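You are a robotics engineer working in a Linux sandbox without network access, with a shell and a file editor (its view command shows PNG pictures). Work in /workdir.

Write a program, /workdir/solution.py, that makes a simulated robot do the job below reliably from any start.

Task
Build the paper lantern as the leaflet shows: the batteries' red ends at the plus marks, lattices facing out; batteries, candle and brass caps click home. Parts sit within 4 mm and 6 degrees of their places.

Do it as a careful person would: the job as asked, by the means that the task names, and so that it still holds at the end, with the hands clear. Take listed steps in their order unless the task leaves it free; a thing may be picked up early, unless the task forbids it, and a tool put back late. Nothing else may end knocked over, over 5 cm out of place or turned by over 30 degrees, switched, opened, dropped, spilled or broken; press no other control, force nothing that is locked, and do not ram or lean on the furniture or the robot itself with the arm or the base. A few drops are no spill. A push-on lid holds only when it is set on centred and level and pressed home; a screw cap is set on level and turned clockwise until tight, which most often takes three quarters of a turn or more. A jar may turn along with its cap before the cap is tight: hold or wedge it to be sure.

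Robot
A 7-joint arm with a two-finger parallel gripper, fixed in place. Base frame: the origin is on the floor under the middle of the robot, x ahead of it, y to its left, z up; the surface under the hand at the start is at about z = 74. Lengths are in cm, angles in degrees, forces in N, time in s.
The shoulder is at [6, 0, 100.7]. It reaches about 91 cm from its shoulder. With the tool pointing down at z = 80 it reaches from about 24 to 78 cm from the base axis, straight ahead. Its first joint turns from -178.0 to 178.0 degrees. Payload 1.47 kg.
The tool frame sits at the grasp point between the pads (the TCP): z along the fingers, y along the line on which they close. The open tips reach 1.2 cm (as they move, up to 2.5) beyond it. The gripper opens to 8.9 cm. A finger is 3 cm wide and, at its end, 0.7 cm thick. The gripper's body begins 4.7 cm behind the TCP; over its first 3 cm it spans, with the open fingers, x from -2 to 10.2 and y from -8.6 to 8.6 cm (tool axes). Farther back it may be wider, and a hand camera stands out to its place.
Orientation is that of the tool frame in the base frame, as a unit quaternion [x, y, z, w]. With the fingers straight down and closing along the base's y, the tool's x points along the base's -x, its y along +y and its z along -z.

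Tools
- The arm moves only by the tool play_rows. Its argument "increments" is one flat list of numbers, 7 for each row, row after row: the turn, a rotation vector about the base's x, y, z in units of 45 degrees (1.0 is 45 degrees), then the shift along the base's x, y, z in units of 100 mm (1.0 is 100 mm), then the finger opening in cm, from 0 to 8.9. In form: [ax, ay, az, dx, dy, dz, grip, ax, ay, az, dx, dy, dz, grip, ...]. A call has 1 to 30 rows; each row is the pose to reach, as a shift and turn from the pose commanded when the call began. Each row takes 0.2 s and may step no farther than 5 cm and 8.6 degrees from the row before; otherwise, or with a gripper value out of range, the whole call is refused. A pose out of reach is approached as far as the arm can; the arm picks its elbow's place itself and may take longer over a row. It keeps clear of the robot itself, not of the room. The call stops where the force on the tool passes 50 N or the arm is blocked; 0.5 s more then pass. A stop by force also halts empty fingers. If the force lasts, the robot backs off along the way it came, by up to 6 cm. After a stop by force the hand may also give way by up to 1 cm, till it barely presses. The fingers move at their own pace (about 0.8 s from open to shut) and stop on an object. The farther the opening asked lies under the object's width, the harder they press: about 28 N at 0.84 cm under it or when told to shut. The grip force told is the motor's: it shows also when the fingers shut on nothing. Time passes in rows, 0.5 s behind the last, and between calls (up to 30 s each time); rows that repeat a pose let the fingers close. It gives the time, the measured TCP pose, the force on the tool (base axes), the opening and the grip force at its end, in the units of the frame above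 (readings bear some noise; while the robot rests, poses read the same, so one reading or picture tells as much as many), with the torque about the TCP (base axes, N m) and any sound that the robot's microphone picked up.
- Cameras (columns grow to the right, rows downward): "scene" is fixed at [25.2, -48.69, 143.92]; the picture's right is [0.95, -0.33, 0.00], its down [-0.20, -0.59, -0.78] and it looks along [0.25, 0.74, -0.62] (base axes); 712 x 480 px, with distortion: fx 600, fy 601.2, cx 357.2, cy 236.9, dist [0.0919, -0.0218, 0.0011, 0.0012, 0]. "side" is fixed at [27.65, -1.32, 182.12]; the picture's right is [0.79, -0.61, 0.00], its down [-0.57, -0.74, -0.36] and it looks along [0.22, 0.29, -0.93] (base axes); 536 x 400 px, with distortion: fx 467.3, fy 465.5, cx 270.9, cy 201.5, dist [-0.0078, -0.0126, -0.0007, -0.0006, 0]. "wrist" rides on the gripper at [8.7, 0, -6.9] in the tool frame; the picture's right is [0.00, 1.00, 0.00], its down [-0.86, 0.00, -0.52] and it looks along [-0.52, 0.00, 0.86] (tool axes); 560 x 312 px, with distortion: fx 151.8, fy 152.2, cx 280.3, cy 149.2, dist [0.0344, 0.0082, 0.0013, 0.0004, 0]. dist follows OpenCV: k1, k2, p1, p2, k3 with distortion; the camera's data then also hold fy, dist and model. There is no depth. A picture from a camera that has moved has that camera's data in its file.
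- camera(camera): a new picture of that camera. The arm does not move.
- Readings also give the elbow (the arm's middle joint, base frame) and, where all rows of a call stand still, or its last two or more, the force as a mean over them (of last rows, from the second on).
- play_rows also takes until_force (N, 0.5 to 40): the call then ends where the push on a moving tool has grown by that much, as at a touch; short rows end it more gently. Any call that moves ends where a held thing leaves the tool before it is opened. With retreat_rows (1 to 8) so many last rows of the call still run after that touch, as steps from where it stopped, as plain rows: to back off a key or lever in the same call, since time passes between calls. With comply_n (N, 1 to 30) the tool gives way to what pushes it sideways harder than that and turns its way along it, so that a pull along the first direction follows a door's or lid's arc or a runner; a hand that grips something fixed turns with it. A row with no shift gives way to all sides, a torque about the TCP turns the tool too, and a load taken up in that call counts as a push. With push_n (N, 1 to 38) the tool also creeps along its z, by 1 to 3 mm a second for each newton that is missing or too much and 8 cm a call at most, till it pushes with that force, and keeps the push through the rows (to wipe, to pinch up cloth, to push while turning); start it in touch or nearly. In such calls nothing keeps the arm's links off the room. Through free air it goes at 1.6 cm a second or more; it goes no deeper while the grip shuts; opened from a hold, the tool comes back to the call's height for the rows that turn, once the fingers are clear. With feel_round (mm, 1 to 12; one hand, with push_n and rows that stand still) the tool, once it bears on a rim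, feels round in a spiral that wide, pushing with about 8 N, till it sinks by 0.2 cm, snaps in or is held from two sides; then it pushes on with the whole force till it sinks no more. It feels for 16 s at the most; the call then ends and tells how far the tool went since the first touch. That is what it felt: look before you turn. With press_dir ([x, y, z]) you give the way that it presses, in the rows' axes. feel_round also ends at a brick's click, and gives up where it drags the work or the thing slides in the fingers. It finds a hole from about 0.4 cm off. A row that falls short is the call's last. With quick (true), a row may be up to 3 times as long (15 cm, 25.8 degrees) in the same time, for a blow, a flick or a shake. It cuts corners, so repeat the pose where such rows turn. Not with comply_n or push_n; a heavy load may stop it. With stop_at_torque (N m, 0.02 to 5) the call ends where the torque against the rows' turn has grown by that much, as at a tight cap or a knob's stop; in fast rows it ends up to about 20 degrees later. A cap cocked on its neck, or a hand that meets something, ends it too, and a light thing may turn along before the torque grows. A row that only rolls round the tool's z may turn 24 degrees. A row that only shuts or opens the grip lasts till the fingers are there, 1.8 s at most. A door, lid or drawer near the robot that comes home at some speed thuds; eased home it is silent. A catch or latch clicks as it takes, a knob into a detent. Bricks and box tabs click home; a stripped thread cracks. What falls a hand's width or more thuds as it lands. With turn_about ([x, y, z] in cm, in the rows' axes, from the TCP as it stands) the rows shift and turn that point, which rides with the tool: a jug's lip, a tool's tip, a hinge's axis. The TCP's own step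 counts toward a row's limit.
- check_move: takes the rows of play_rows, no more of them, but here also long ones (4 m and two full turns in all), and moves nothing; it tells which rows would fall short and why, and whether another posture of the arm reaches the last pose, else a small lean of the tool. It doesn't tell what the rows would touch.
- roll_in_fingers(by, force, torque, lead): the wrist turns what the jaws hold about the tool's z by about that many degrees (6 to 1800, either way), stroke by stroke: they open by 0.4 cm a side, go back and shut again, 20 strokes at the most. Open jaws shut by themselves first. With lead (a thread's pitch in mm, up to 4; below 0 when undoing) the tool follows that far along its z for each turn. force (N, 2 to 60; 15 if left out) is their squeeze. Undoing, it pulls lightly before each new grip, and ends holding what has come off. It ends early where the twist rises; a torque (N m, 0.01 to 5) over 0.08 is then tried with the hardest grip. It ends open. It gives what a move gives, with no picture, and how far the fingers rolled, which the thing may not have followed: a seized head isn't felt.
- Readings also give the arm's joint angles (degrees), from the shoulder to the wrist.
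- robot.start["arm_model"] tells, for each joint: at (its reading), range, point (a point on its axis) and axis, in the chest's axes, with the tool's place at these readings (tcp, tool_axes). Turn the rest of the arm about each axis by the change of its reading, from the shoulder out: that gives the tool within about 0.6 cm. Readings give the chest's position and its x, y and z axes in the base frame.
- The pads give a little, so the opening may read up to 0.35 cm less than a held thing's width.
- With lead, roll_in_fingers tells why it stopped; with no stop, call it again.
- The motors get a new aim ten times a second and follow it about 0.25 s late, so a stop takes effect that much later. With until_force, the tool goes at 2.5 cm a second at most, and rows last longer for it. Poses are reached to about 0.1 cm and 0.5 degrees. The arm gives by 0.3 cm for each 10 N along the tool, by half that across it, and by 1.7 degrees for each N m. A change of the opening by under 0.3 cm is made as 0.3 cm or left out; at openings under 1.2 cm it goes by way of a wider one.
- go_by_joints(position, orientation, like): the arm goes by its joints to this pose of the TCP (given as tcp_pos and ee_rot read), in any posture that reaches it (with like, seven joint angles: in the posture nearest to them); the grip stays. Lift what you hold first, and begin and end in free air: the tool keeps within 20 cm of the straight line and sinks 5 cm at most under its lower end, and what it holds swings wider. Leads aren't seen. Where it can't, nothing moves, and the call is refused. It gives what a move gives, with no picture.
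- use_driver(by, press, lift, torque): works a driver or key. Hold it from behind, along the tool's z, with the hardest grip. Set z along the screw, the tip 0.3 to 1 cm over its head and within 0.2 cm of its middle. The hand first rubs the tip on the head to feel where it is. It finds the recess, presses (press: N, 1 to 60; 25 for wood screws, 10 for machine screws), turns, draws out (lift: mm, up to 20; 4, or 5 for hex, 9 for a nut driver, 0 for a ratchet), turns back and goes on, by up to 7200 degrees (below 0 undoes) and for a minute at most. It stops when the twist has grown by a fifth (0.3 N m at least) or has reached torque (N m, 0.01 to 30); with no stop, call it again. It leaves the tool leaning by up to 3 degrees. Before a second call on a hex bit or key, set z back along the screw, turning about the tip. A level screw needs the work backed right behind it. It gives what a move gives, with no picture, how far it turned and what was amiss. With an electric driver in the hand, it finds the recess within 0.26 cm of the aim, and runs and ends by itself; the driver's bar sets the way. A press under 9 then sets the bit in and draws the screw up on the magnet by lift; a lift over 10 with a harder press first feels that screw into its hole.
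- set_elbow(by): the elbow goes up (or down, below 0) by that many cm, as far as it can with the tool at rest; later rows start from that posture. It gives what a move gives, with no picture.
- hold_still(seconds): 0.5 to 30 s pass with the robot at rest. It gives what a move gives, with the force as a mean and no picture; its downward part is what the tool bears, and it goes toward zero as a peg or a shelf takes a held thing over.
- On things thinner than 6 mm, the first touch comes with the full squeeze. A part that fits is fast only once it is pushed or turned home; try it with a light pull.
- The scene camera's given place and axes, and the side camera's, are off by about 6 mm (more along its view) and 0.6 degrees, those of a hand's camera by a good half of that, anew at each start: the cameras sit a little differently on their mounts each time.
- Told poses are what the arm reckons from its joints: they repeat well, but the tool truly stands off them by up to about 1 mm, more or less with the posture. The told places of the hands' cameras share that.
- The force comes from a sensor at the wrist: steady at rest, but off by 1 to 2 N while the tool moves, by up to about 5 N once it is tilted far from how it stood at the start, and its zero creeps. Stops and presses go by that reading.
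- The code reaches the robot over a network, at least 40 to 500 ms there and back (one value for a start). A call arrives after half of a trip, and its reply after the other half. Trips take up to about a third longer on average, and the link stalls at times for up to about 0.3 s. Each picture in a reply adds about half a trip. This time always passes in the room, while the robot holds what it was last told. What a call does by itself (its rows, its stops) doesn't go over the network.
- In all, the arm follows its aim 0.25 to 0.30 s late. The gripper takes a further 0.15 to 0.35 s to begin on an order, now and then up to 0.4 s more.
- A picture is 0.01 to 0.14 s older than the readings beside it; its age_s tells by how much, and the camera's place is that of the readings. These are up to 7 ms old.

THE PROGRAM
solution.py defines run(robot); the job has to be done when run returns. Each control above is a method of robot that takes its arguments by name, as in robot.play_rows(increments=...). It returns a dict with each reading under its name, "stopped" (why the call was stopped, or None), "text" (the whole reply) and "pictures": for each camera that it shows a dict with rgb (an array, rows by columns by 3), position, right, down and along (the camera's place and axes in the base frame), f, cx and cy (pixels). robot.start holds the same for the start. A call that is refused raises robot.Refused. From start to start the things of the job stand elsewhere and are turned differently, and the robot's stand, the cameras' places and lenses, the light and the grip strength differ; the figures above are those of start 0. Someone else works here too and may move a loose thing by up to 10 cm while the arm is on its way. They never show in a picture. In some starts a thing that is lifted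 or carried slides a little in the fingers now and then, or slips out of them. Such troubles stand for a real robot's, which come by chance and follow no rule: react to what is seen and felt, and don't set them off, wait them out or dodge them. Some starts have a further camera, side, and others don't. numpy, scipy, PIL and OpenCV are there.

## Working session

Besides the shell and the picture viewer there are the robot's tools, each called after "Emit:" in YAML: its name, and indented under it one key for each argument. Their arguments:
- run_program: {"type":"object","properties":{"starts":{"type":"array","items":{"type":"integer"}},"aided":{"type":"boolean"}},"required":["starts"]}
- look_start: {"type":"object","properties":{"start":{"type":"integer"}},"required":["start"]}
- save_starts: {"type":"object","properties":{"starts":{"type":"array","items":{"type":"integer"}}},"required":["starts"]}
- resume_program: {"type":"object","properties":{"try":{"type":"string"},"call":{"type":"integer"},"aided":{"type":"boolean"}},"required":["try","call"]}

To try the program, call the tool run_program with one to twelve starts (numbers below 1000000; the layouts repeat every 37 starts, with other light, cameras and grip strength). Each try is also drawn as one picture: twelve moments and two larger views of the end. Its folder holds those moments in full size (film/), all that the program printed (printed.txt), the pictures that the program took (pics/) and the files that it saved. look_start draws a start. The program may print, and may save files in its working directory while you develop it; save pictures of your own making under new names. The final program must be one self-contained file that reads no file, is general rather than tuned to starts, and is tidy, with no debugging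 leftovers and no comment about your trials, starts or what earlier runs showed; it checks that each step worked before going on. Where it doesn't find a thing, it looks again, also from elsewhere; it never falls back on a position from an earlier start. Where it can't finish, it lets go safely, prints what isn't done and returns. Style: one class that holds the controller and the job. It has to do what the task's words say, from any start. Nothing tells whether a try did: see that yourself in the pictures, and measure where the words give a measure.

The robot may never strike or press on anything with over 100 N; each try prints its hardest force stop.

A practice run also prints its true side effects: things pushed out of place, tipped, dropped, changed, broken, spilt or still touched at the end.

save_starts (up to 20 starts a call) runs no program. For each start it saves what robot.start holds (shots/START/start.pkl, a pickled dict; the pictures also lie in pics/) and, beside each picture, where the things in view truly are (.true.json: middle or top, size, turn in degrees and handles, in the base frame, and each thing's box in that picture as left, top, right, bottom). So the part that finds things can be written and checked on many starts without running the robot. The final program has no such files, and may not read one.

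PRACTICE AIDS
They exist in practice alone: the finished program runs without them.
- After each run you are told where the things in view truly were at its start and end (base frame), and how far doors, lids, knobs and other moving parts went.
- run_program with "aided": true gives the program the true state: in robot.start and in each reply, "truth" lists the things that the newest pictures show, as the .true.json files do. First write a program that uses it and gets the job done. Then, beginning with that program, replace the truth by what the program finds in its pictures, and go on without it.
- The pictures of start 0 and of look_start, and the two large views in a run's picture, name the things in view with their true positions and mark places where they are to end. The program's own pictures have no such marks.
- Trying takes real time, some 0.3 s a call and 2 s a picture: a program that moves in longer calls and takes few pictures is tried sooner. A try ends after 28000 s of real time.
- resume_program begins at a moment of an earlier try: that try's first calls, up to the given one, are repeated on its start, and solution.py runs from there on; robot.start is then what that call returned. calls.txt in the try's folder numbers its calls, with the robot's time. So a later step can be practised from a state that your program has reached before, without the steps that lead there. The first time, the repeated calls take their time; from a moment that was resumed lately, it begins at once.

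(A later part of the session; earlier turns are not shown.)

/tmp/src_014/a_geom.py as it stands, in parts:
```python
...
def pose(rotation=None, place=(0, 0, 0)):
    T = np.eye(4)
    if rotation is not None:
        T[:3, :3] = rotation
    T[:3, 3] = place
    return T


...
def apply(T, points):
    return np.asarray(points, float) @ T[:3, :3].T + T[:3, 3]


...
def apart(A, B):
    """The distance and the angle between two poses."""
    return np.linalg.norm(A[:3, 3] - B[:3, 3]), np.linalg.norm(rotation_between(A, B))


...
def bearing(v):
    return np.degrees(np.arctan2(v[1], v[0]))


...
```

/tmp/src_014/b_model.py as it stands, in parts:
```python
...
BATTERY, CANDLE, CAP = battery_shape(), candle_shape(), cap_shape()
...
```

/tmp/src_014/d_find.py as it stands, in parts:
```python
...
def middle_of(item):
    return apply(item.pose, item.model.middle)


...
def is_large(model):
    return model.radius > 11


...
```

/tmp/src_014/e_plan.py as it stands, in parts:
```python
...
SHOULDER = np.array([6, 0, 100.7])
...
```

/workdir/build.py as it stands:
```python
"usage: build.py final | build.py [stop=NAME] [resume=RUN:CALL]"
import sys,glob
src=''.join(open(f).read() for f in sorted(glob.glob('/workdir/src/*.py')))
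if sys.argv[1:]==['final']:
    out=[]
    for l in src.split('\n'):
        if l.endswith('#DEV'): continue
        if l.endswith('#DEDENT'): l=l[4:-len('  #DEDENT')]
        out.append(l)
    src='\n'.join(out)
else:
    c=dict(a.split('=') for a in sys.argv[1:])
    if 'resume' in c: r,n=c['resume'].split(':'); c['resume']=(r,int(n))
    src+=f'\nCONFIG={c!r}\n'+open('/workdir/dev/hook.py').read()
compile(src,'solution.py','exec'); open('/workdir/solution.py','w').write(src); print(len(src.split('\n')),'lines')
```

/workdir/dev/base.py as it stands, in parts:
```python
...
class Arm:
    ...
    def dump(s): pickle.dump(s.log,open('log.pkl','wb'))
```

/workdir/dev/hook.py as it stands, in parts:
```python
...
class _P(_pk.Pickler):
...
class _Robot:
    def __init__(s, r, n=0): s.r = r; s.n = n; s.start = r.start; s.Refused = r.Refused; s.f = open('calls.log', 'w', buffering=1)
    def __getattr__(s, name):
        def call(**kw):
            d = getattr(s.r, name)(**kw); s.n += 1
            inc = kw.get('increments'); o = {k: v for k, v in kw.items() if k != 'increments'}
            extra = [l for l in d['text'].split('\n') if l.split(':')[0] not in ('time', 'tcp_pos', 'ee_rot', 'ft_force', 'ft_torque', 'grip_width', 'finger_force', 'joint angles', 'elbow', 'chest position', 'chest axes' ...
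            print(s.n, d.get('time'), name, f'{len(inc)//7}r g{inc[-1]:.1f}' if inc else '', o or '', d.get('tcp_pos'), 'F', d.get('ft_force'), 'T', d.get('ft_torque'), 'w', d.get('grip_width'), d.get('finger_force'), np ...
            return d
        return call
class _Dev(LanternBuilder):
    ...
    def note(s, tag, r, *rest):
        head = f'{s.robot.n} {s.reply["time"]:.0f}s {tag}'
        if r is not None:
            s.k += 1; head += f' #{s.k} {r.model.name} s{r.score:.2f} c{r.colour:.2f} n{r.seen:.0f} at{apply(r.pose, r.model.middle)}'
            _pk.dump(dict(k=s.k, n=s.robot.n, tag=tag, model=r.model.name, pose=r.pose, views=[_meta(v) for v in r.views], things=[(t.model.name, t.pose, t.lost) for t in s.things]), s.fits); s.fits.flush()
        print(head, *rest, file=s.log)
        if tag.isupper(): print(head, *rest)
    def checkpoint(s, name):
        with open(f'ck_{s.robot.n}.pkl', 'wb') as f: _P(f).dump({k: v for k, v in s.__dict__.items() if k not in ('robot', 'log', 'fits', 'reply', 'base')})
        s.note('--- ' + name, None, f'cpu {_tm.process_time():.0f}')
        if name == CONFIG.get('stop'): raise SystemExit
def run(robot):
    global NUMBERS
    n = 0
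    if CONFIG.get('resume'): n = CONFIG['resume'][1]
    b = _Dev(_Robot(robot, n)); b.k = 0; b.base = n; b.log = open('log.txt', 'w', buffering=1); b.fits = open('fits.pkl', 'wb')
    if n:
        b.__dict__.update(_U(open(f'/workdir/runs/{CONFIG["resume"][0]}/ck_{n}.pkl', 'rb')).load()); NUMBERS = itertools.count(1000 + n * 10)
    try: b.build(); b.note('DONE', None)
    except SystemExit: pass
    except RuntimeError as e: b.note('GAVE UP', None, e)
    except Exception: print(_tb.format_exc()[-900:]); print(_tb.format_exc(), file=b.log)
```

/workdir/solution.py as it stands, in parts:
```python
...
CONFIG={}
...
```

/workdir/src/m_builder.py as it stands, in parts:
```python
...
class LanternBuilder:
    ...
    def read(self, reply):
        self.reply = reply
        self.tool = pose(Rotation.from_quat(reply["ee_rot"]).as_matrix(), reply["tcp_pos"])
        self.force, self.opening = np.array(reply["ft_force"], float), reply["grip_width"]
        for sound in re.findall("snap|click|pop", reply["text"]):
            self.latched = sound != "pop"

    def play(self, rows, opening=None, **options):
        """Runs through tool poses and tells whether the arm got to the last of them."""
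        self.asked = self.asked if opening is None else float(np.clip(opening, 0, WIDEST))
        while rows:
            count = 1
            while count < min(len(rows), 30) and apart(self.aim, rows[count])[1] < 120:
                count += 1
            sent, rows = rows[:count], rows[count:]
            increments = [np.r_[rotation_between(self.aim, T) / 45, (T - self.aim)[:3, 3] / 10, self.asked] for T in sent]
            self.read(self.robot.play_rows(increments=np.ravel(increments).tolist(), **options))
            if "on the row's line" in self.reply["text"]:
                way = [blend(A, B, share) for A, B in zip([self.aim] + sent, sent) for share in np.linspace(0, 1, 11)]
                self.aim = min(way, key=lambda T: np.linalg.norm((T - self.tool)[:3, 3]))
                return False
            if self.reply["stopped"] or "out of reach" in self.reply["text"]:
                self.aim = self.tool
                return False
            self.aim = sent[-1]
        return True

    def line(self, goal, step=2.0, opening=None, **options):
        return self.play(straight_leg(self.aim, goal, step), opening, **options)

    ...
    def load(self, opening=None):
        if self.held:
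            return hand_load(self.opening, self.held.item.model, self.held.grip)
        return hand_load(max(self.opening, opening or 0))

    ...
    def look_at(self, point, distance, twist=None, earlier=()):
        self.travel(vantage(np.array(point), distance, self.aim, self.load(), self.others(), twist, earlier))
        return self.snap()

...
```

```bash
cd /workdir && ls runs | tail -12; grep -v "found\|^.* probe" runs/015_start2/log.txt | cut -c1-210 | sed -n 1,90p
```

```text
009_start3
010_start0
011_start0
012_start0
013_start0
014_start0
015_start1
015_start2
015_start3
015_start4
015_start5
015_start6
17 29s calibrated #5 plinth s0.51 c0.84 n5005 at[ 36.75 -15.98  75.93] [0.5  0.51 0.56 0.47] [-0.33 -0.33 -0.51 -0.5   0.24 -0.04]
25 41s refit #6 mat of the posts s0.72 c0.40 n1717 at[ 38.59 -43.09  75.38] 0.72 [ 0.04 -0.02  0.05 -0.09  0.04  0.18]
25 41s refit #7 mat of the panels s0.72 c0.40 n1839 at[42.98 14.5  75.07] 0.73 [-0.01  0.05  0.05 -0.11 -0.02  0.09]
25 41s refit #8 leaflet s0.70 c1.00 n765 at[ 76.43 -23.74  86.62] 0.61 [ 0.12  0.07  0.01  0.05 -0.01  0.22]
25 41s --- batteries cpu 9
28 53s refit #18 battery s0.70 c1.00 n121 at[ 30.   -53.02  75.47] 0.72 [ 0.    0.   -0.    0.08  0.    0.13]
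28 53s TROUBLE there is no way to take a battery
28 53s --- batteries cpu 10
30 55s refit #19 battery s0.79 c0.99 n136 at[ 25.26 -60.43  74.8 ] 0.76 [0.   0.   0.   0.54 0.04 0.02]
30 55s plan battery ('batteries', 0) cost 1.6 open 3.2 gap 0.12 tilt 2/4 [-2.24 -0.14  0.   -2.8  89.97  2.8 ]
32 58s refit #20 battery s0.65 c1.00 n232 at[ 25.17 -60.38  74.68] 0.57 [-0.09  0.05 -0.12 -0.18 -1.76  0.02]
37 65s hold #21 battery s0.62 c0.98 n87 at[ 25.01 -60.38  78.41] [-0.13 -0.04  0.26] | alt 0.63 [-0.06  0.59 18.93] 1.36
39 71s hold #22 battery s0.64 c0.87 n87 at[ 38.55 -13.19  81.51] [0.03 0.05 1.08] | alt 0.67 [-0.05  0.13  0.86] 1.36
39 71s refit #23 plinth s0.53 c0.98 n1396 at[ 36.77 -15.97  75.94] 0.53 [ 0.02  0.01  0.01 -0.01  0.   -0.  ]
42 77s lowered 0.48 [ 0.2  0.1 -0.2]
49 86s pressed True 0.08 [ 0.4 -0.1  5.1] 0.0
52 88s refit #24 plinth s0.47 c0.99 n1105 at[ 36.64 -15.9   75.89] 0.47 [-0.14  0.07 -0.04 -0.01  0.   -0.06]
52 88s check #25 battery s0.69 c0.99 n97 at[ 38.6  -13.1   77.73] 0.17 0.3
52 88s --- batteries cpu 11
54 93s refit #26 battery s0.62 c1.00 n172 at[ 30.06 -53.06  75.6 ] 0.55 [ 0.07 -0.03  0.13 -0.02  0.1  -0.28]
54 93s plan battery None cost 4.7 open 3.2 gap 0.60 tilt 29/14 [  -2.25   -0.01    0.6  -155.77   -0.37  -89.93]
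56 97s refit #27 battery s0.56 c0.66 n167 at[ 30.08 -52.91  75.65] 0.54 [ 0.02  0.14  0.05 -0.73 -0.1   0.08]
61 104s hold #28 battery s0.60 c0.25 n87 at[ 29.99 -52.83  79.36] [-0.14 -0.05  0.4 ] | alt 0.63 [-0.13 -0.09  0.11] 1.36
66 117s --- batteries cpu 12
68 119s refit #29 battery s0.69 c0.97 n102 at[ 53.91 -16.36  74.34] 0.69 [-0.03  0.01 -0.02 -0.66 -0.35  0.02]
68 119s plan battery None cost 2.1 open 3.2 gap 0.45 tilt 4/0 [ -2.24   0.2    1.9  124.64  -5.61 124.64]
70 120s refit #30 battery s0.66 c0.99 n222 at[ 53.89 -16.33  74.29] 0.62 [-0.02  0.03 -0.05 -0.39  0.47 -1.16]
75 128s hold #31 battery s0.42 c0.82 n67 at[ 53.86 -16.35  77.96] [-0.06 -0.02  0.1 ] | alt 0.71 [-0.08 -0.2  -3.85] 1.36
75 128s SLID #32 battery s0.71 c0.98 n68 at[ 53.84 -16.33  78.15] [-0.08 -0.2  -3.85]
80 137s --- batteries cpu 12
82 138s refit #33 battery s0.75 c0.96 n102 at[ 53.96 -16.09  74.36] 0.75 [-0.02  0.01 -0.02 -0.13  0.46  0.24]
82 138s plan battery None cost 2.1 open 3.2 gap 0.44 tilt 1/0 [ -2.23   0.31  -1.9  123.21  -8.45 123.21]
84 140s refit #34 battery s0.72 c0.99 n246 at[ 53.9  -16.05  74.29] 0.69 [-0.07  0.04 -0.07  0.47  1.57  0.16]
89 147s hold #35 battery s0.73 c0.99 n128 at[ 53.72 -15.96  78.04] [-0.13 -0.01  0.67] | alt 0.77 [-0.16  0.02  1.05] 1.36
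94 156s --- batteries cpu 13
96 157s refit #36 battery s0.67 c0.98 n98 at[ 54.09 -16.05  74.84] 0.67 [-0.01  0.   -0.01 -0.22  0.15 -0.02]
96 157s plan battery ('batteries', 1) cost 4.6 open 3.2 gap 0.12 tilt 17/15 [ -2.25   0.     0.   127.24  -0.09 127.24]
98 160s refit #37 battery s0.59 c1.00 n229 at[ 54.08 -16.03  74.82] 0.56 [-0.01  0.02 -0.02  0.25  0.02 -0.41]
103 167s hold #38 battery s0.42 c1.00 n87 at[ 54.02 -16.04  78.5 ] [-0.01 -0.02 -0.84] | alt 0.61 [ -0.14   0.52 -16.28] 1.39
103 167s SLID #39 battery s0.61 c1.00 n83 at[ 54.05 -16.05  77.97] [ -0.14   0.52 -16.28]
106 174s hold #40 battery s0.43 c1.00 n84 at[ 34.77 -18.72  81.57] [ 0.   -0.    0.01] | alt 0.62 [ 0.18 -0.06 -3.18] 1.39
106 174s SLID #41 battery s0.62 c1.00 n81 at[ 34.62 -18.66  81.67] [ 0.18 -0.06 -3.18]
106 174s refit #42 plinth s0.52 c0.87 n883 at[ 36.7  -15.96  75.89] 0.52 [ 0.06 -0.06  0.   -0.01 -0.01  0.04]
108 176s hold #43 battery s0.61 c1.00 n81 at[ 34.85 -18.86  81.63] [ 0.01 -0.   -0.31] | alt 0.60 [ 0.02 -0.   -0.88] 1.39
108 176s refit #44 plinth s0.51 c0.85 n886 at[ 36.73 -15.97  75.91] 0.51 [ 0.04 -0.01  0.01 -0.   -0.01  0.25]
111 181s lowered 0.41 [-0.1  0.5 -0.1]
119 193s pressed True 0.06 [-0.8  0.   9.1] 0.0
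122 196s refit #45 plinth s0.55 c0.96 n959 at[ 36.8  -15.98  75.89] 0.55 [ 0.06 -0.01 -0.02  0.01 -0.   -0.21]
122 196s check #46 battery s0.57 c1.00 n85 at[ 35.11 -18.89  77.86] 0.08 0.2
122 196s --- candle cpu 14
124 200s refit #47 candle s0.30 c0.61 n222 at[ 37.24 -55.72  75.78] 0.33 [ 0.33  0.07 -0.    0.01 -0.    0.2 ]
124 200s plan candle None cost 5.0 open 4.8 gap 0.60 tilt 10/65 [  -1.88   -0.34    2.49 -137.54  -12.26 -105.54]
126 204s refit #48 candle s0.27 c0.30 n348 at[ 37.28 -55.84  75.76] 0.22 [ 0.03 -0.12 -0.02 -1.24  0.19  1.01]
130 209s plan candle None cost 2.3 open 4.8 gap 0.60 tilt 3/0 [-1.62 -0.07  0.7  -1.89 89.99  1.89]
132 214s refit #50 candle s0.45 c0.38 n242 at[ 37.63 -52.82  76.03] 0.44 [ 0.08  0.03  0.02 -0.72  0.16  0.86]
137 222s hold #51 candle s0.42 c0.01 n157 at[ 37.58 -52.69  79.79] [-0.12 -0.08  0.19] | alt 0.51 [ 0.01 -0.19  2.86] 2.96
137 222s SLID #52 candle s0.51 c0.01 n156 at[ 37.57 -52.82  79.87] [ 0.01 -0.19  2.86]
142 234s --- candle cpu 19
144 236s refit #53 candle s0.69 c0.50 n156 at[ 58.21 -22.2   75.52] 0.69 [ 0.21 -0.2   0.02  0.58  0.87 -0.25]
144 236s plan candle ('candle', 0) cost 5.6 open 4.8 gap 0.11 tilt 59/30 [ -1.33  -0.06   3.7   -3.23 149.97   0.87]
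146 238s refit #54 candle s0.61 c0.54 n352 at[ 58.2  -22.2   75.54] 0.55 [-0.01 -0.01  0.02  0.69  0.07  0.3 ]
151 247s hold #55 candle s0.41 c0.44 n146 at[ 58.08 -22.14  79.27] [-0.03 -0.02 -0.25] | alt 0.43 [-0.04  0.03  4.1 ] 2.93
153 251s hold #56 candle s0.48 c0.00 n184 at[ 36.73 -15.94  83.56] [-0.03 -0.02 -0.68] | alt 0.48 [-0.03 -0.02 -1.01] 2.93
153 251s refit #57 plinth s0.52 c0.89 n1567 at[ 36.77 -15.95  75.91] 0.52 [-0.03  0.03  0.02 -0.02  0.01 -0.02]
205 302s MISHAP a candle did not go into its seat
207 303s hold #58 candle s0.58 c0.00 n184 at[ 36.68 -15.92  84.55] [-0.03 -0.03 -0.39] | alt 0.58 [-0.02 -0.04 -0.81] 2.93
207 303s refit #59 plinth s0.55 c0.88 n1497 at[ 36.78 -16.    75.94] 0.55 [ 0.01 -0.06  0.02 -0.    0.01  0.03]
259 355s MISHAP a candle did not go into its seat
264 365s --- candle cpu 21
266 367s refit #60 candle s0.26 c0.50 n130 at[ 53.57 -17.78  77.13] 0.26 [-0.16  0.13  0.01 -0.14  0.12 -0.  ]
266 367s plan candle ('candle', 0) cost 0.7 open 4.8 gap 0.28 tilt 3/0 [   0.      0.      4.07   23.49 -178.46   -0.  ]
268 368s refit #61 candle s0.19 c0.22 n307 at[ 53.55 -17.77  77.14] 0.14 [-0.03  0.01  0.01  0.02  0.23  0.01]
272 374s plan candle None cost 4.3 open 4.8 gap 0.60 tilt 19/65 [  -1.42   -0.      2.98 -142.76   -0.11 -109.54]
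274 379s refit #63 candle s0.63 c0.88 n293 at[ 50.67 -16.2   75.54] 0.62 [ 0.13 -0.08 -0.04 -0.85 -2.49 -1.69]
277 384s TROUBLE the fingers met something at a candle
277 384s --- candle cpu 23
279 386s refit #64 candle s0.66 c0.92 n348 at[ 50.6  -16.16  75.48] 0.71 [-0.07  0.05 -0.05  0.19  0.09  0.08]
279 386s plan candle None cost 4.3 open 4.8 gap 0.41 tilt 24/58 [  -1.59   -0.      2.61 -149.64   -0.06  -99.99]
281 390s refit #65 candle s0.63 c0.92 n349 at[ 50.58 -16.15  75.45] 0.57 [-0.02  0.01 -0.03  0.26  0.16  0.04]
284 396s TROUBLE the fingers met something at a candle
284 396s --- candle cpu 25
286 397s refit #66 candle s0.65 c0.92 n349 at[ 50.52 -16.14  75.42] 0.74 [-0.06  0.01 -0.03  0.46 -0.01  0.02]
286 397s plan candle None cost 4.4 open 4.8 gap 0.60 tilt 17/65 [ -1.56   0.01   3.02 142.63  -0.44 109.45]
288 401s refit #67 candle s0.67 c0.92 n349 at[ 50.53 -16.13  75.45] 0.61 [ 0.01  0.01  0.04  0.42 -0.39 -0.2 ]
291 406s TROUBLE the fingers met something at a candle
291 406s --- candle cpu 27
293 408s refit #68 candle s0.67 c0.92 n349 at[ 50.56 -16.15  75.48] 0.75 [ 0.03 -0.02  0.03  0.13 -0.17 -0.1 ]
293 408s plan candle None cost 4.3 open 4.8 gap 0.41 tilt 24/58 [ -1.59   0.02   2.61 149.41  -0.71  99.83]
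295 412s refit #69 candle s0.64 c0.92 n349 at[ 50.57 -16.16  75.44] 0.58 [ 0.   -0.01 -0.04 -0.14 -0.01  0.02]
298 417s TROUBLE the fingers met something at a candle
```

```bash
cd /workdir && cat dev/show.py; cat dev/lib.py; python dev/show.py s300 015_start2 36 38 39 50 51 55 56 58 60 63 64; grep probe runs/015_start2/log.txt | sed -n 3,8p | cut -c1-200
```

```text
"show.py RUN k1 k2 ... : draws fits (newest view); kA = all things in full view; kV = all views"
exec(open('/workdir/dev/lib.py').read())
ims=[]; size=380
for a in sys.argv[1:]:
    if '_' in a: F=fits(a); continue
    if a[0]=='s': size=int(a[1:]); continue
    d=F[int(a.rstrip('AVR'))]; m=_NAMED[d['model']]; W=world(d); me=min([t for t in W if t.model is m] or [None],key=lambda t:t and apart(t.pose,d['pose'])[0]); oth=[t for t in W if t is not me]
    for meta in (d['views'] if 'V' in a else d['views'][-1:]):
        v=_view(meta)
        if 'A' in a: im=draw(v,[(t.model,t.pose) for t in oth]+[(m,d['pose'])],size*1.6,box=(0,0,560,260))
        else: im=draw(v,[(m,d['pose'])],size,oth,pad=22)
        cv2.putText(im,a,(3,16),0,.55,(255,255,255),2); ims.append(im)
save('t1',tile(ims,max(1,min(len(ims),1600//max(i.shape[1] for i in ims)))))
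import sys,glob,pickle; sys.path.insert(0,'/workdir')
for _f in sorted(glob.glob('/workdir/src/*.py'))+['/workdir/dev/hook.py']: exec(compile(open(_f).read(),_f,'exec'))
from tl import save,up,tile,load,truth
np.set_printoptions(precision=2,suppress=True,linewidth=170)
def oldlog(run):
    out=[]
    for p in pickle.load(open(f'/workdir/runs/{run}/log.pkl','rb')):
        w=p['f']<200
        v=make_view(p,pose(p['R'],p['p']),p['g']); v.name=p['name']; v.wrist=w; v.truth=p.get('truth'); out.append(v)
    return out
def rundir(r): return sorted(glob.glob(f'/workdir/runs/{r}*'),key=len)[0]
def fits(r):
    out={}; f=open(rundir(r)+'/fits.pkl','rb')
    while True:
        try: d=pickle.load(f)
        except EOFError: return out
        out[d['k']]=d
def ck(r,n):
    b=LanternBuilder.__new__(LanternBuilder); b.__dict__.update(_U(open(f'{rundir(r)}/ck_{n}.pkl','rb')).load()); b.note=lambda *a:None; return b
def world(d): 
    out=[thing(_NAMED[n],T) for n,T,lost in d['things'] if not lost]
    return out
def draw(view,items,k=4,others=(),pad=14,box=None,gam=.8):
    pts=[]
    for m,T in items:
        sh=visible_edges(view,m,T,others); pts.append(project(view,apply(T,m.points[sh])))
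    P=np.vstack(pts) if pts else np.zeros((0,2))
    if box is None:
        Q=P if len(P) else project(view,apply(items[0][1],items[0][0].corners))
        lo=np.clip(Q.min(0)-pad,0,view.size-20).astype(int);hi=np.clip(Q.max(0)+pad,lo+20,view.size).astype(int)
    else: lo,hi=np.array(box[:2]),np.array(box[2:])
    if k>20: k=k/max(hi-lo)
    im=up((255*(view.smooth[lo[1]:hi[1],lo[0]:hi[0]].clip(0,255)/255)**gam).astype(np.uint8),k)
    for u in P: cv2.circle(im,tuple(np.round(((u-lo+.5)*k-.5)*16).astype(int)),13,(0,255,255),-1,cv2.LINE_AA,4)
    return im
def plane(v,T,r1,r2,k,grid=1.):
    "picture of the xy plane of T"
    a,b=np.meshgrid(np.arange(r1[0],r1[1],1/k),np.arange(r2[1],r2[0],-1/k))
    m=project(v,apply(T,np.dstack([a,b,0*a]))).astype(np.float32)
    im=cv2.remap(v.smooth,m,None,cv2.INTER_CUBIC).clip(0,255);im=(255*(im/255)**.7).astype(np.uint8)
    for x in np.arange(np.ceil(r1[0]/grid),r1[1]/grid)*grid:
        for y in np.arange(np.ceil(r2[0]/grid),r2[1]/grid)*grid: cv2.circle(im,(int(round((x-r1[0])*k)),int(round((r2[1]-y)*k))),2 if x%1==0 and y%1==0 else 1,(0,255,255) if x and y else (255,0,255),-1)
    return im
def rayd(v,uv):
    K=np.array([[v.focal[0],0,v.centre[0]],[0,v.focal[1],v.centre[1]],[0,0,1]])
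    n=cv2.undistortPointsIter(np.array(uv,float).reshape(-1,1,2),K,v.dist,None,None,(3,50,1e-9))[:,0]
    return unit(np.c_[n,np.ones(len(n))]@camera_of(v)[:3,:3].T)
def onz(v,uv,z):
    d=rayd(v,uv);c=camera_of(v)[:3,3];return c+d*((z-c[2])/d[:,2:])
155 254s probe [0 0] 1.82 [-0.16  0.15  0.04] [-0.02 -0.07  0.97] [-0.6  0.1  1.1]
158 257s probe [0.15 0.  ] 1.81 [-0.24  0.12  0.16] [-0.02  0.04  0.96] [0.2 0.4 0.1]
161 260s probe [0.08 0.13] 1.8 [-0.24  0.12  0.16] [0.04 0.03 0.95] [ 0.2  0.2 -0.1]
164 262s probe [-0.07  0.13] 1.82 [-0.24  0.12  0.16] [-0.04  0.02  0.97] [ 0.3  0.4 -0.2]
167 265s probe [-0.15  0.  ] 1.84 [-0.24  0.12  0.16] [0.   0.01 0.99] [ 0.2  0.4 -0.3]
170 268s probe [-0.08 -0.13] 1.83 [-0.24  0.12  0.16] [-0.03 -0.01  0.98] [ 0.2  0.3 -0.3]
```

View /workdir/v/t1.png

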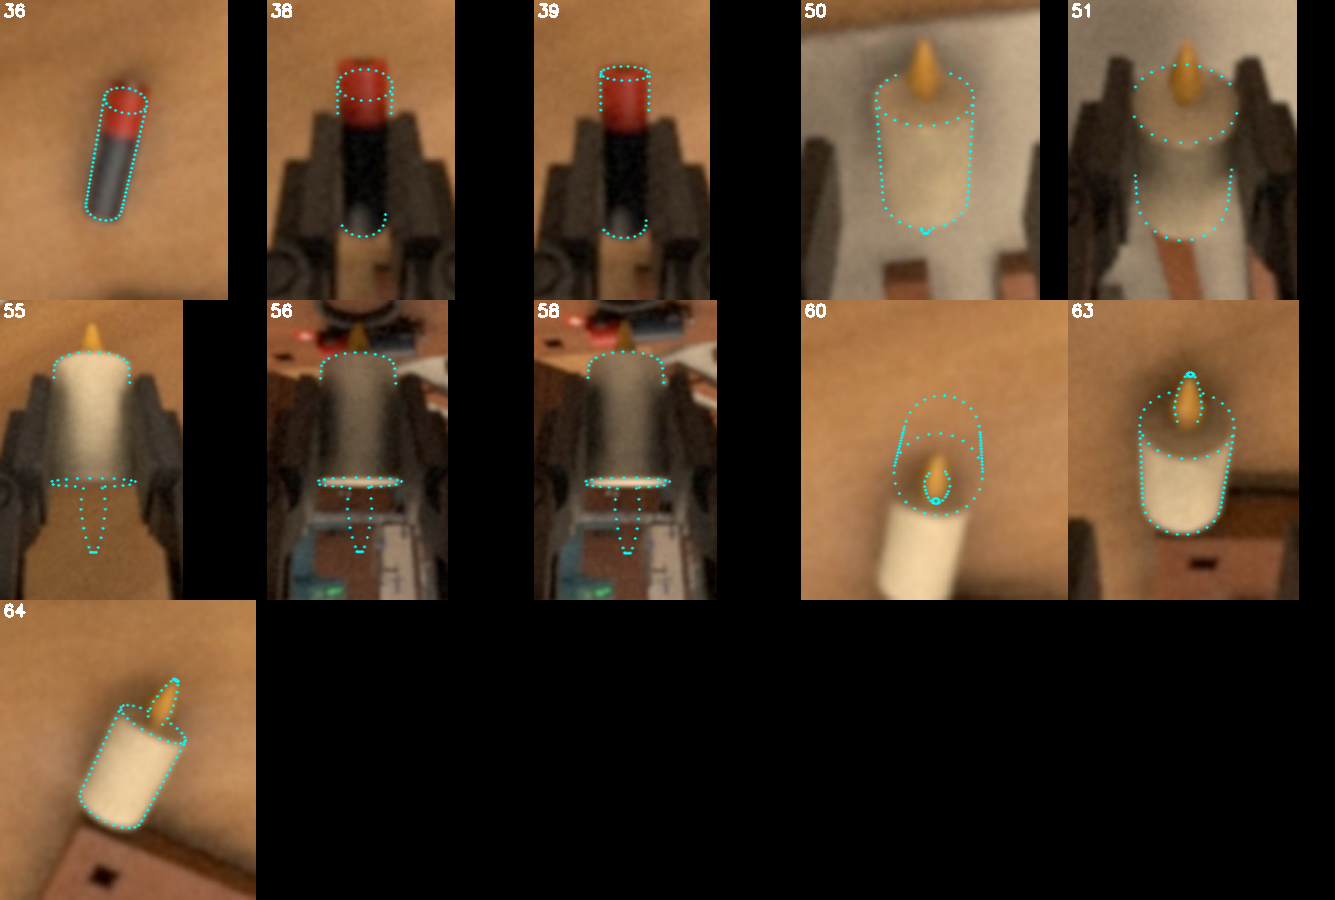

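```bash
cd /workdir && sed -n 274,277p runs/015_start2/calls.log | cut -c1-330; grep -n "brass caps" runs/015_start5/log.txt | head -2; awk '/--- brass caps/{f=1} f' runs/015_start5/log.txt | grep -v "hold\|probe" | cut -c1-170 | head -44; python - <<'E'
import json
d=json.load(open('/workdir/shots/3/pics/000_scene.true.json')) if 0 else None
import glob
f=sorted(glob.glob('/workdir/shots/3/**/*.true.json',recursive=True))[0]
d=json.load(open(f)); print(type(d), [ (t) for t in (d if isinstance(d,list) else d['things'])][:4])
E
```

```text
274 None camera  {'camera': 'wrist'} None F None T None w None None 
275 379.7 play_rows 1r g4.8  [51.56, -16.8, 81.88] F [-0.3, 0.3, -0.2] T [-0.05, -0.04, 0.01] w 4.84 0.0 
276 383.1 play_rows 13r g4.8 {'until_force': 5} [50.57, -16.19, 77.91] F [-0.2, 0.2, -0.1] T [-0.02, -0.02, 0.0] w 4.84 0.0 
277 384.3 play_rows 3r g4.8  [51.53, -16.76, 81.91] F [-0.3, 0.3, -0.3] T [-0.04, -0.02, 0.01] w 4.84 0.1 
218:415 728s --- brass caps cpu 26
220:417 732s plan cap ('brass caps', 3) cost 1.3 open 3.4 gap 0.27 tilt 2/0 [  0.     0.     2.7  166.3   68.88   0.  ]
415 728s --- brass caps cpu 26
417 732s refit #137 cap s0.90 c0.95 n65 at[33.07 22.28 75.68] 0.94 [ 0.07  0.08  0.01 -0.09 -0.22 -0.06]
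417 732s plan cap ('brass caps', 3) cost 1.3 open 3.4 gap 0.27 tilt 2/0 [  0.     0.     2.7  166.3   68.88   0.  ]
419 736s refit #138 cap s0.90 c1.00 n110 at[33.08 22.26 75.73] 0.88 [ 0.01 -0.02  0.05  0.72 -0.3  -0.13]
426 746s SLID #141 cap s0.83 c0.97 n51 at[49.03 -7.55 95.76] [ 0.06 -0.08  7.13]
426 746s refit #142 plinth s0.42 c0.40 n200 at[ 44.35 -13.64  75.84] 0.42 [ 0.31  0.06 -0.08  0.   -0.    0.69]
428 748s refit #144 plinth s0.72 c0.40 n61 at[ 44.16 -13.65  75.77] 0.72 [-0.19 -0.01 -0.25  0.    0.    0.66]
430 750s refit #146 plinth s0.00 c0.40 n0 at[ 44.16 -13.65  75.52] 0.0 [-0.    0.   -1.25 -0.    0.   -0.  ]
430 750s MISHAP the plinth was not where it had been
446 773s found #147 plinth s0.28 c0.51 n1650 at[43.62 -8.55 75.98]
451 785s --- brass caps cpu 32
453 786s refit #148 cap s0.90 c0.97 n64 at[35.4  27.49 75.79] 0.92 [ 0.    0.01  0.01  0.05 -0.07  0.06]
453 786s plan cap None cost 1.0 open 3.4 gap 0.20 tilt 1/0 [  0.     0.     2.7  166.3   68.88   0.  ]
455 792s refit #149 cap s0.90 c1.00 n106 at[35.4  27.49 75.76] 0.89 [-0.01  0.   -0.03  0.5   0.19  0.05]
465 808s --- brass caps cpu 36
467 810s refit #151 cap s0.76 c1.00 n69 at[43.94 21.03 75.64] 0.85 [-0.04 -0.02  0.03  0.42 -0.59 -0.02]
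467 810s plan cap None cost 1.4 open 2.3 gap 0.34 tilt 3/0 [  0.     0.     2.85 178.46  23.49   0.  ]
469 818s refit #152 cap s0.86 c1.00 n106 at[43.95 21.04 75.7 ] 0.87 [ 0.01  0.01  0.06  0.02 -0.94 -0.27]
480 841s --- brass caps cpu 42
483 850s refit #154 cap s0.92 c1.00 n45 at[32.05 39.9  74.91] 0.92 [ 0.05 -0.1   0.01  0.35 -0.42  0.02]
483 850s plan cap None cost 1.1 open 3.4 gap 0.20 tilt 1/0 [  0.     0.     2.7  166.3   68.88   0.  ]
485 856s refit #155 cap s0.86 c1.00 n107 at[32.05 39.9  74.92] 0.81 [ 0.01  0.01  0.01  0.74 -0.65  0.02]
495 871s --- brass caps cpu 46
497 872s refit #157 cap s0.89 c1.00 n45 at[32.01 40.03 74.91] 0.89 [ 0.01  0.03  0.01  0.43 -0.21 -0.06]
497 872s plan cap None cost 1.1 open 3.4 gap 0.20 tilt 0/0 [  0.     0.     2.7  166.3   68.88   0.  ]
499 878s refit #158 cap s0.87 c1.00 n108 at[32.03 40.04 74.97] 0.86 [ 0.01  0.01  0.06  0.73 -0.64 -0.22]
509 893s --- brass caps cpu 50
511 894s refit #160 cap s0.88 c1.00 n45 at[31.99 39.99 74.91] 0.88 [-0.01 -0.01  0.01  0.37 -0.24 -0.01]
511 894s plan cap None cost 1.1 open 3.4 gap 0.20 tilt 0/0 [  0.     0.     2.7  166.3   68.88   0.  ]
513 900s refit #161 cap s0.87 c1.00 n107 at[32.02 40.   74.94] 0.87 [ 0.03  0.01  0.03  0.51 -0.81 -0.15]
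523 915s --- brass caps cpu 54
525 916s refit #163 cap s0.84 c1.00 n45 at[32.   39.98 74.91] 0.84 [ 0.   -0.02  0.01  0.51 -0.15 -0.01]
525 916s plan cap None cost 1.1 open 3.4 gap 0.20 tilt 1/0 [  0.     0.     2.7  166.3   68.88   0.  ]
527 921s refit #164 cap s0.85 c1.00 n107 at[32.02 39.99 74.93] 0.87 [ 0.02  0.01  0.02  0.6  -0.78 -0.18]
537 937s --- brass caps cpu 58
539 938s refit #166 cap s0.89 c1.00 n45 at[32.09 40.06 74.9 ] 0.89 [ 0.09  0.06  0.    0.39 -0.56  0.01]
539 938s plan cap None cost 1.2 open 3.4 gap 0.20 tilt 1/0 [  0.     0.     2.7  166.3   68.88   0.  ]
541 943s refit #167 cap s0.87 c1.00 n107 at[32.11 40.06 74.95] 0.85 [ 0.02  0.01  0.05  0.88 -0.55 -0.06]
551 959s --- brass caps cpu 62
553 960s refit #169 cap s0.88 c1.00 n45 at[32.04 39.93 74.91] 0.88 [ 0.04 -0.07  0.01  0.7  -0.16 -0.03]
553 960s plan cap None cost 1.1 open 3.4 gap 0.20 tilt 1/0 [  0.     0.     2.7  166.3   68.88   0.  ]
555 965s refit #170 cap s0.87 c1.00 n107 at[32.05 39.95 74.92] 0.86 [ 0.01  0.02  0.01  0.77 -0.58 -0.02]
565 981s --- brass caps cpu 66
567 982s refit #172 cap s0.86 c1.00 n45 at[32.04 39.98 74.91] 0.86 [ 0.04 -0.02  0.01  0.34 -0.22 -0.02]
<class 'dict'> [{'name': 'lantern plinth', 'centre': [53.0, 27.7, 76.0], 'size': [16.0, 16.0, 3.9], 'yaw': 44.0, 'tilt': 0, 'foot_top_z': [74.0, 77.9], 'box': [323, 208, 401, 262]}, {'name': 'grooved post', 'centre': [72.6, 16.9, 83.0], 'size': [2.0, 2.0, 16.3], 'yaw': -51.0, 'tilt': 0, 'foot_top_z': [74.9, 91.2], 'box': [366, 143, 376, 190]}, {'name': 'grooved post', 'centre': [76.6, 11.9, 83.0], 'size': [2.0, 2.0, 16.3], 'yaw': -51.0, 'tilt': 0, 'foot_top_z': [74.9, 91.2], 'box': [375, 135, 386, 180]}, {'name': 'grooved post', 'centre': [80.7, 6.8, 83.0], 'size': [2.0, 2.0, 16.3], 'yaw': -51.0, 'tilt': 0, 'foot_top_z': [74.9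, 91.2], 'box': [385, 127, 395, 171]}]
```

```bash
cd /workdir && sed -n 152,159p runs/015_start2/calls.log | cut -c1-420; python - <<'E'
import json,glob
f=sorted(glob.glob('/workdir/shots/3/**/*.true.json',recursive=True))[0]
d=json.load(open(f)); print(d.keys()); 
for t in d['things']: print({k:v for k,v in t.items() if k!='box'})
E
```

```text
152 250.9 play_rows 15r g2.1  [37.72, -15.0, 84.07] F [0.0, 0.4, -0.4] T [-0.06, -0.01, 0.02] w 2.93 22.6 
153 None camera  {'camera': 'wrist'} None F None T None w None None 
154 252.6 play_rows 4r g2.1  [37.78, -14.99, 82.4] F [-4.7, 2.5, 25.1] T [-0.19, 0.49, -0.05] w 2.93 22.0 
155 253.8 play_rows 9r g2.1 {'until_force': 4.0} [37.7, -15.04, 82.39] F [-0.6, 0.1, 1.1] T [-0.07, 0.04, 0.01] w 2.93 22.4 stopped in row 3: the force on the tool changed by as much as was asked; the commanded pose now lies on the row's line, as far along as the tool got
156 254.6 play_rows 1r g2.1  [37.74, -14.94, 82.39] F [0.2, 0.2, 0.0] T [-0.03, 0.0, 0.01] w 2.93 22.1 mean force: [-0.02, 0.09, 0.22]
157 255.5 play_rows 1r g2.1  [37.85, -14.93, 82.38] F [0.3, 0.4, 0.0] T [-0.05, 0.04, -0.01] w 2.93 22.4 
158 256.7 play_rows 9r g2.1 {'until_force': 4.0} [37.85, -14.93, 82.38] F [0.2, 0.4, 0.1] T [-0.04, 0.02, 0.0] w 2.93 22.2 stopped in row 3: the force on the tool changed by as much as was asked; the commanded pose now lies on the row's line, as far along as the tool got
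159 257.5 play_rows 1r g2.1  [37.85, -14.92, 82.38] F [0.3, 0.3, 0.0] T [-0.04, 0.03, 0.0] w 2.93 22.0 mean force: [0.27, 0.26, 0.04]
dict_keys(['time_s', 'things'])
{'name': 'lantern plinth', 'centre': [53.0, 27.7, 76.0], 'size': [16.0, 16.0, 3.9], 'yaw': 44.0, 'tilt': 0, 'foot_top_z': [74.0, 77.9]}
{'name': 'grooved post', 'centre': [72.6, 16.9, 83.0], 'size': [2.0, 2.0, 16.3], 'yaw': -51.0, 'tilt': 0, 'foot_top_z': [74.9, 91.2]}
{'name': 'grooved post', 'centre': [76.6, 11.9, 83.0], 'size': [2.0, 2.0, 16.3], 'yaw': -51.0, 'tilt': 0, 'foot_top_z': [74.9, 91.2]}
{'name': 'grooved post', 'centre': [80.7, 6.8, 83.0], 'size': [2.0, 2.0, 16.3], 'yaw': -51.0, 'tilt': 0, 'foot_top_z': [74.9, 91.2]}
{'name': 'grooved post', 'centre': [84.8, 1.7, 83.0], 'size': [2.0, 2.0, 16.3], 'yaw': -51.0, 'tilt': 0, 'foot_top_z': [74.9, 91.2]}
{'name': 'cream lattice panel', 'centre': [22.6, 57.8, 80.7], 'size': [10.9, 0.6, 11.8], 'yaw': -49.0, 'tilt': 0, 'foot_top_z': [74.8, 86.6]}
{'name': 'red lattice panel', 'centre': [32.0, 46.9, 80.7], 'size': [10.9, 0.6, 11.8], 'yaw': -49.0, 'tilt': 0, 'foot_top_z': [74.8, 86.6]}
{'name': 'cream lattice panel', 'centre': [27.9, 62.4, 80.7], 'size': [10.9, 0.6, 11.8], 'yaw': -49.0, 'tilt': 0, 'foot_top_z': [74.8, 86.6]}
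{'name': 'red lattice panel', 'centre': [37.3, 51.4, 80.7], 'size': [10.9, 0.6, 11.8], 'yaw': -49.0, 'tilt': 0, 'foot_top_z': [74.8, 86.6]}
{'name': 'top rail', 'centre': [60.0, -4.7, 75.1], 'size': [16.8, 2.0, 1.2], 'yaw': 130.0, 'tilt': 27, 'foot_top_z': [74.0, 76.2]}
{'name': 'top rail', 'centre': [63.2, 4.0, 75.4], 'size': [16.8, 2.0, 1.2], 'yaw': -51.0, 'tilt': 0, 'foot_top_z': [74.8, 76.0]}
{'name': 'top rail', 'centre': [67.2, 7.1, 75.4], 'size': [16.8, 2.0, 1.2], 'yaw': -51.0, 'tilt': 180, 'foot_top_z': [74.8, 76.0]}
{'name': 'top rail', 'centre': [71.1, 10.2, 75.4], 'size': [16.8, 2.0, 1.2], 'yaw': -51.0, 'tilt': 180, 'foot_top_z': [74.8, 76.0]}
{'name': 'lantern roof', 'centre': [27.7, 32.3, 77.0], 'size': [11.2, 11.2, 4.6], 'yaw': -26.0, 'tilt': 7, 'foot_top_z': [73.9, 80.1]}
{'name': 'lantern battery', 'centre': [72.3, -6.2, 75.9], 'size': [5.0, 1.4, 1.4], 'yaw': 123.0, 'tilt': 3, 'foot_top_z': [75.2, 76.6]}
{'name': 'lantern battery', 'centre': [54.6, 9.8, 75.3], 'size': [5.0, 1.4, 1.4], 'yaw': -47.0, 'tilt': 16, 'foot_top_z': [74.0, 76.7]}
```

```bash
cd /workdir && python - <<'E'
import re
s=open('dev/hook.py').read()
s=s.replace("""            d = getattr(s.r, name)(**kw); s.n += 1
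""","""            d = getattr(s.r, name)(**kw); s.n += 1
            if name == 'camera' and d.get('truth') is not None:
                s.truth = d['truth']['things'] if isinstance(d['truth'], dict) else d['truth']
                print(s.n, _js.dumps([[t['name'], t.get('centre'), t.get('yaw'), t.get('tilt')] for t in s.truth]), file=s.tf)
""")
s=s.replace("s.f = open('calls.log', 'w', buffering=1)","s.f = open('calls.log', 'w', buffering=1); s.truth = []; s.tf = open('truth.log', 'w', buffering=1)")
s=s.replace("""            _pk.dump(dict(k=s.k,""","""            name = _TRUE.get(r.model.name); mid = apply(r.pose, getattr(r.model, 'true_middle', r.model.middle))
            near = min([t for t in s.robot.truth if t['name'] == name], key=lambda t: np.linalg.norm(mid - t['centre']), default=None)
            if near:
                e = mid - near['centre']; lw = r.pose[:3, 2 if r.model is BATTERY else 0]
                head += f' err{e} yaw{(bearing(lw) - near["yaw"] + 45) % 90 - 45:.0f} t{near["tilt"]}'
            _pk.dump(dict(k=s.k,""")
s=s.replace("_IDS =","_TRUE = {'battery': 'lantern battery', 'post': 'grooved post', 'rail': 'top rail', 'roof': 'lantern roof', 'plinth': 'lantern plinth', 'lantern': 'lantern plinth', 'cream panel': 'cream lattice panel', 'red panel': 'red lattice panel'}\n_IDS =",1)
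s=s.replace("""        if name == CONFIG.get('stop'): raise SystemExit
""","""        if name == CONFIG.get('stop'): raise SystemExit
        if CONFIG.get('collect'):
            out = []
            for t in sorted([t for t in s.things if t.carrier is None and not is_large(t.model)], key=lambda t: bearing(middle_of(t) - SHOULDER)):
                vs = []
                try:
                    for k in range(3): vs.append(s.look_at(middle_of(t), 15 + t.model.radius / 2, earlier=vs))
                except RuntimeError as e: s.note('TROUBLE', None, e)
                out.append((t, vs))
            with open('collect.pkl', 'wb') as f: _P(f).dump((s.things, s.table, out))
            raise SystemExit
""")
open('dev/hook.py','w').write(s)
s=open('src/m_builder.py').read()
s=s.replace("""                self.aim = min(way, key=lambda T: np.linalg.norm((T - self.tool)[:3, 3]))
                return False
            if self.reply["stopped"] or "out of reach" in self.reply["text"]:
                self.aim = self.tool
                return False
            self.aim = sent[-1]
        return True
""","""                self.aim = min(way, key=lambda T: np.linalg.norm((T - self.tool)[:3, 3]))
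            else:
                self.aim = sent[-1]
            halted = bool(self.reply["stopped"]) or "out of reach" in self.reply["text"]
            if apart(self.aim, self.tool)[0] > 0.25 + 0.04 * np.linalg.norm(self.force) or halted and self.aim is sent[-1]:
                self.aim, halted = self.tool, True
            if halted:
                return False
        return True
""")
open('src/m_builder.py','w').write(s)
E
python build.py collect=1
```

```text
1786 lines
```

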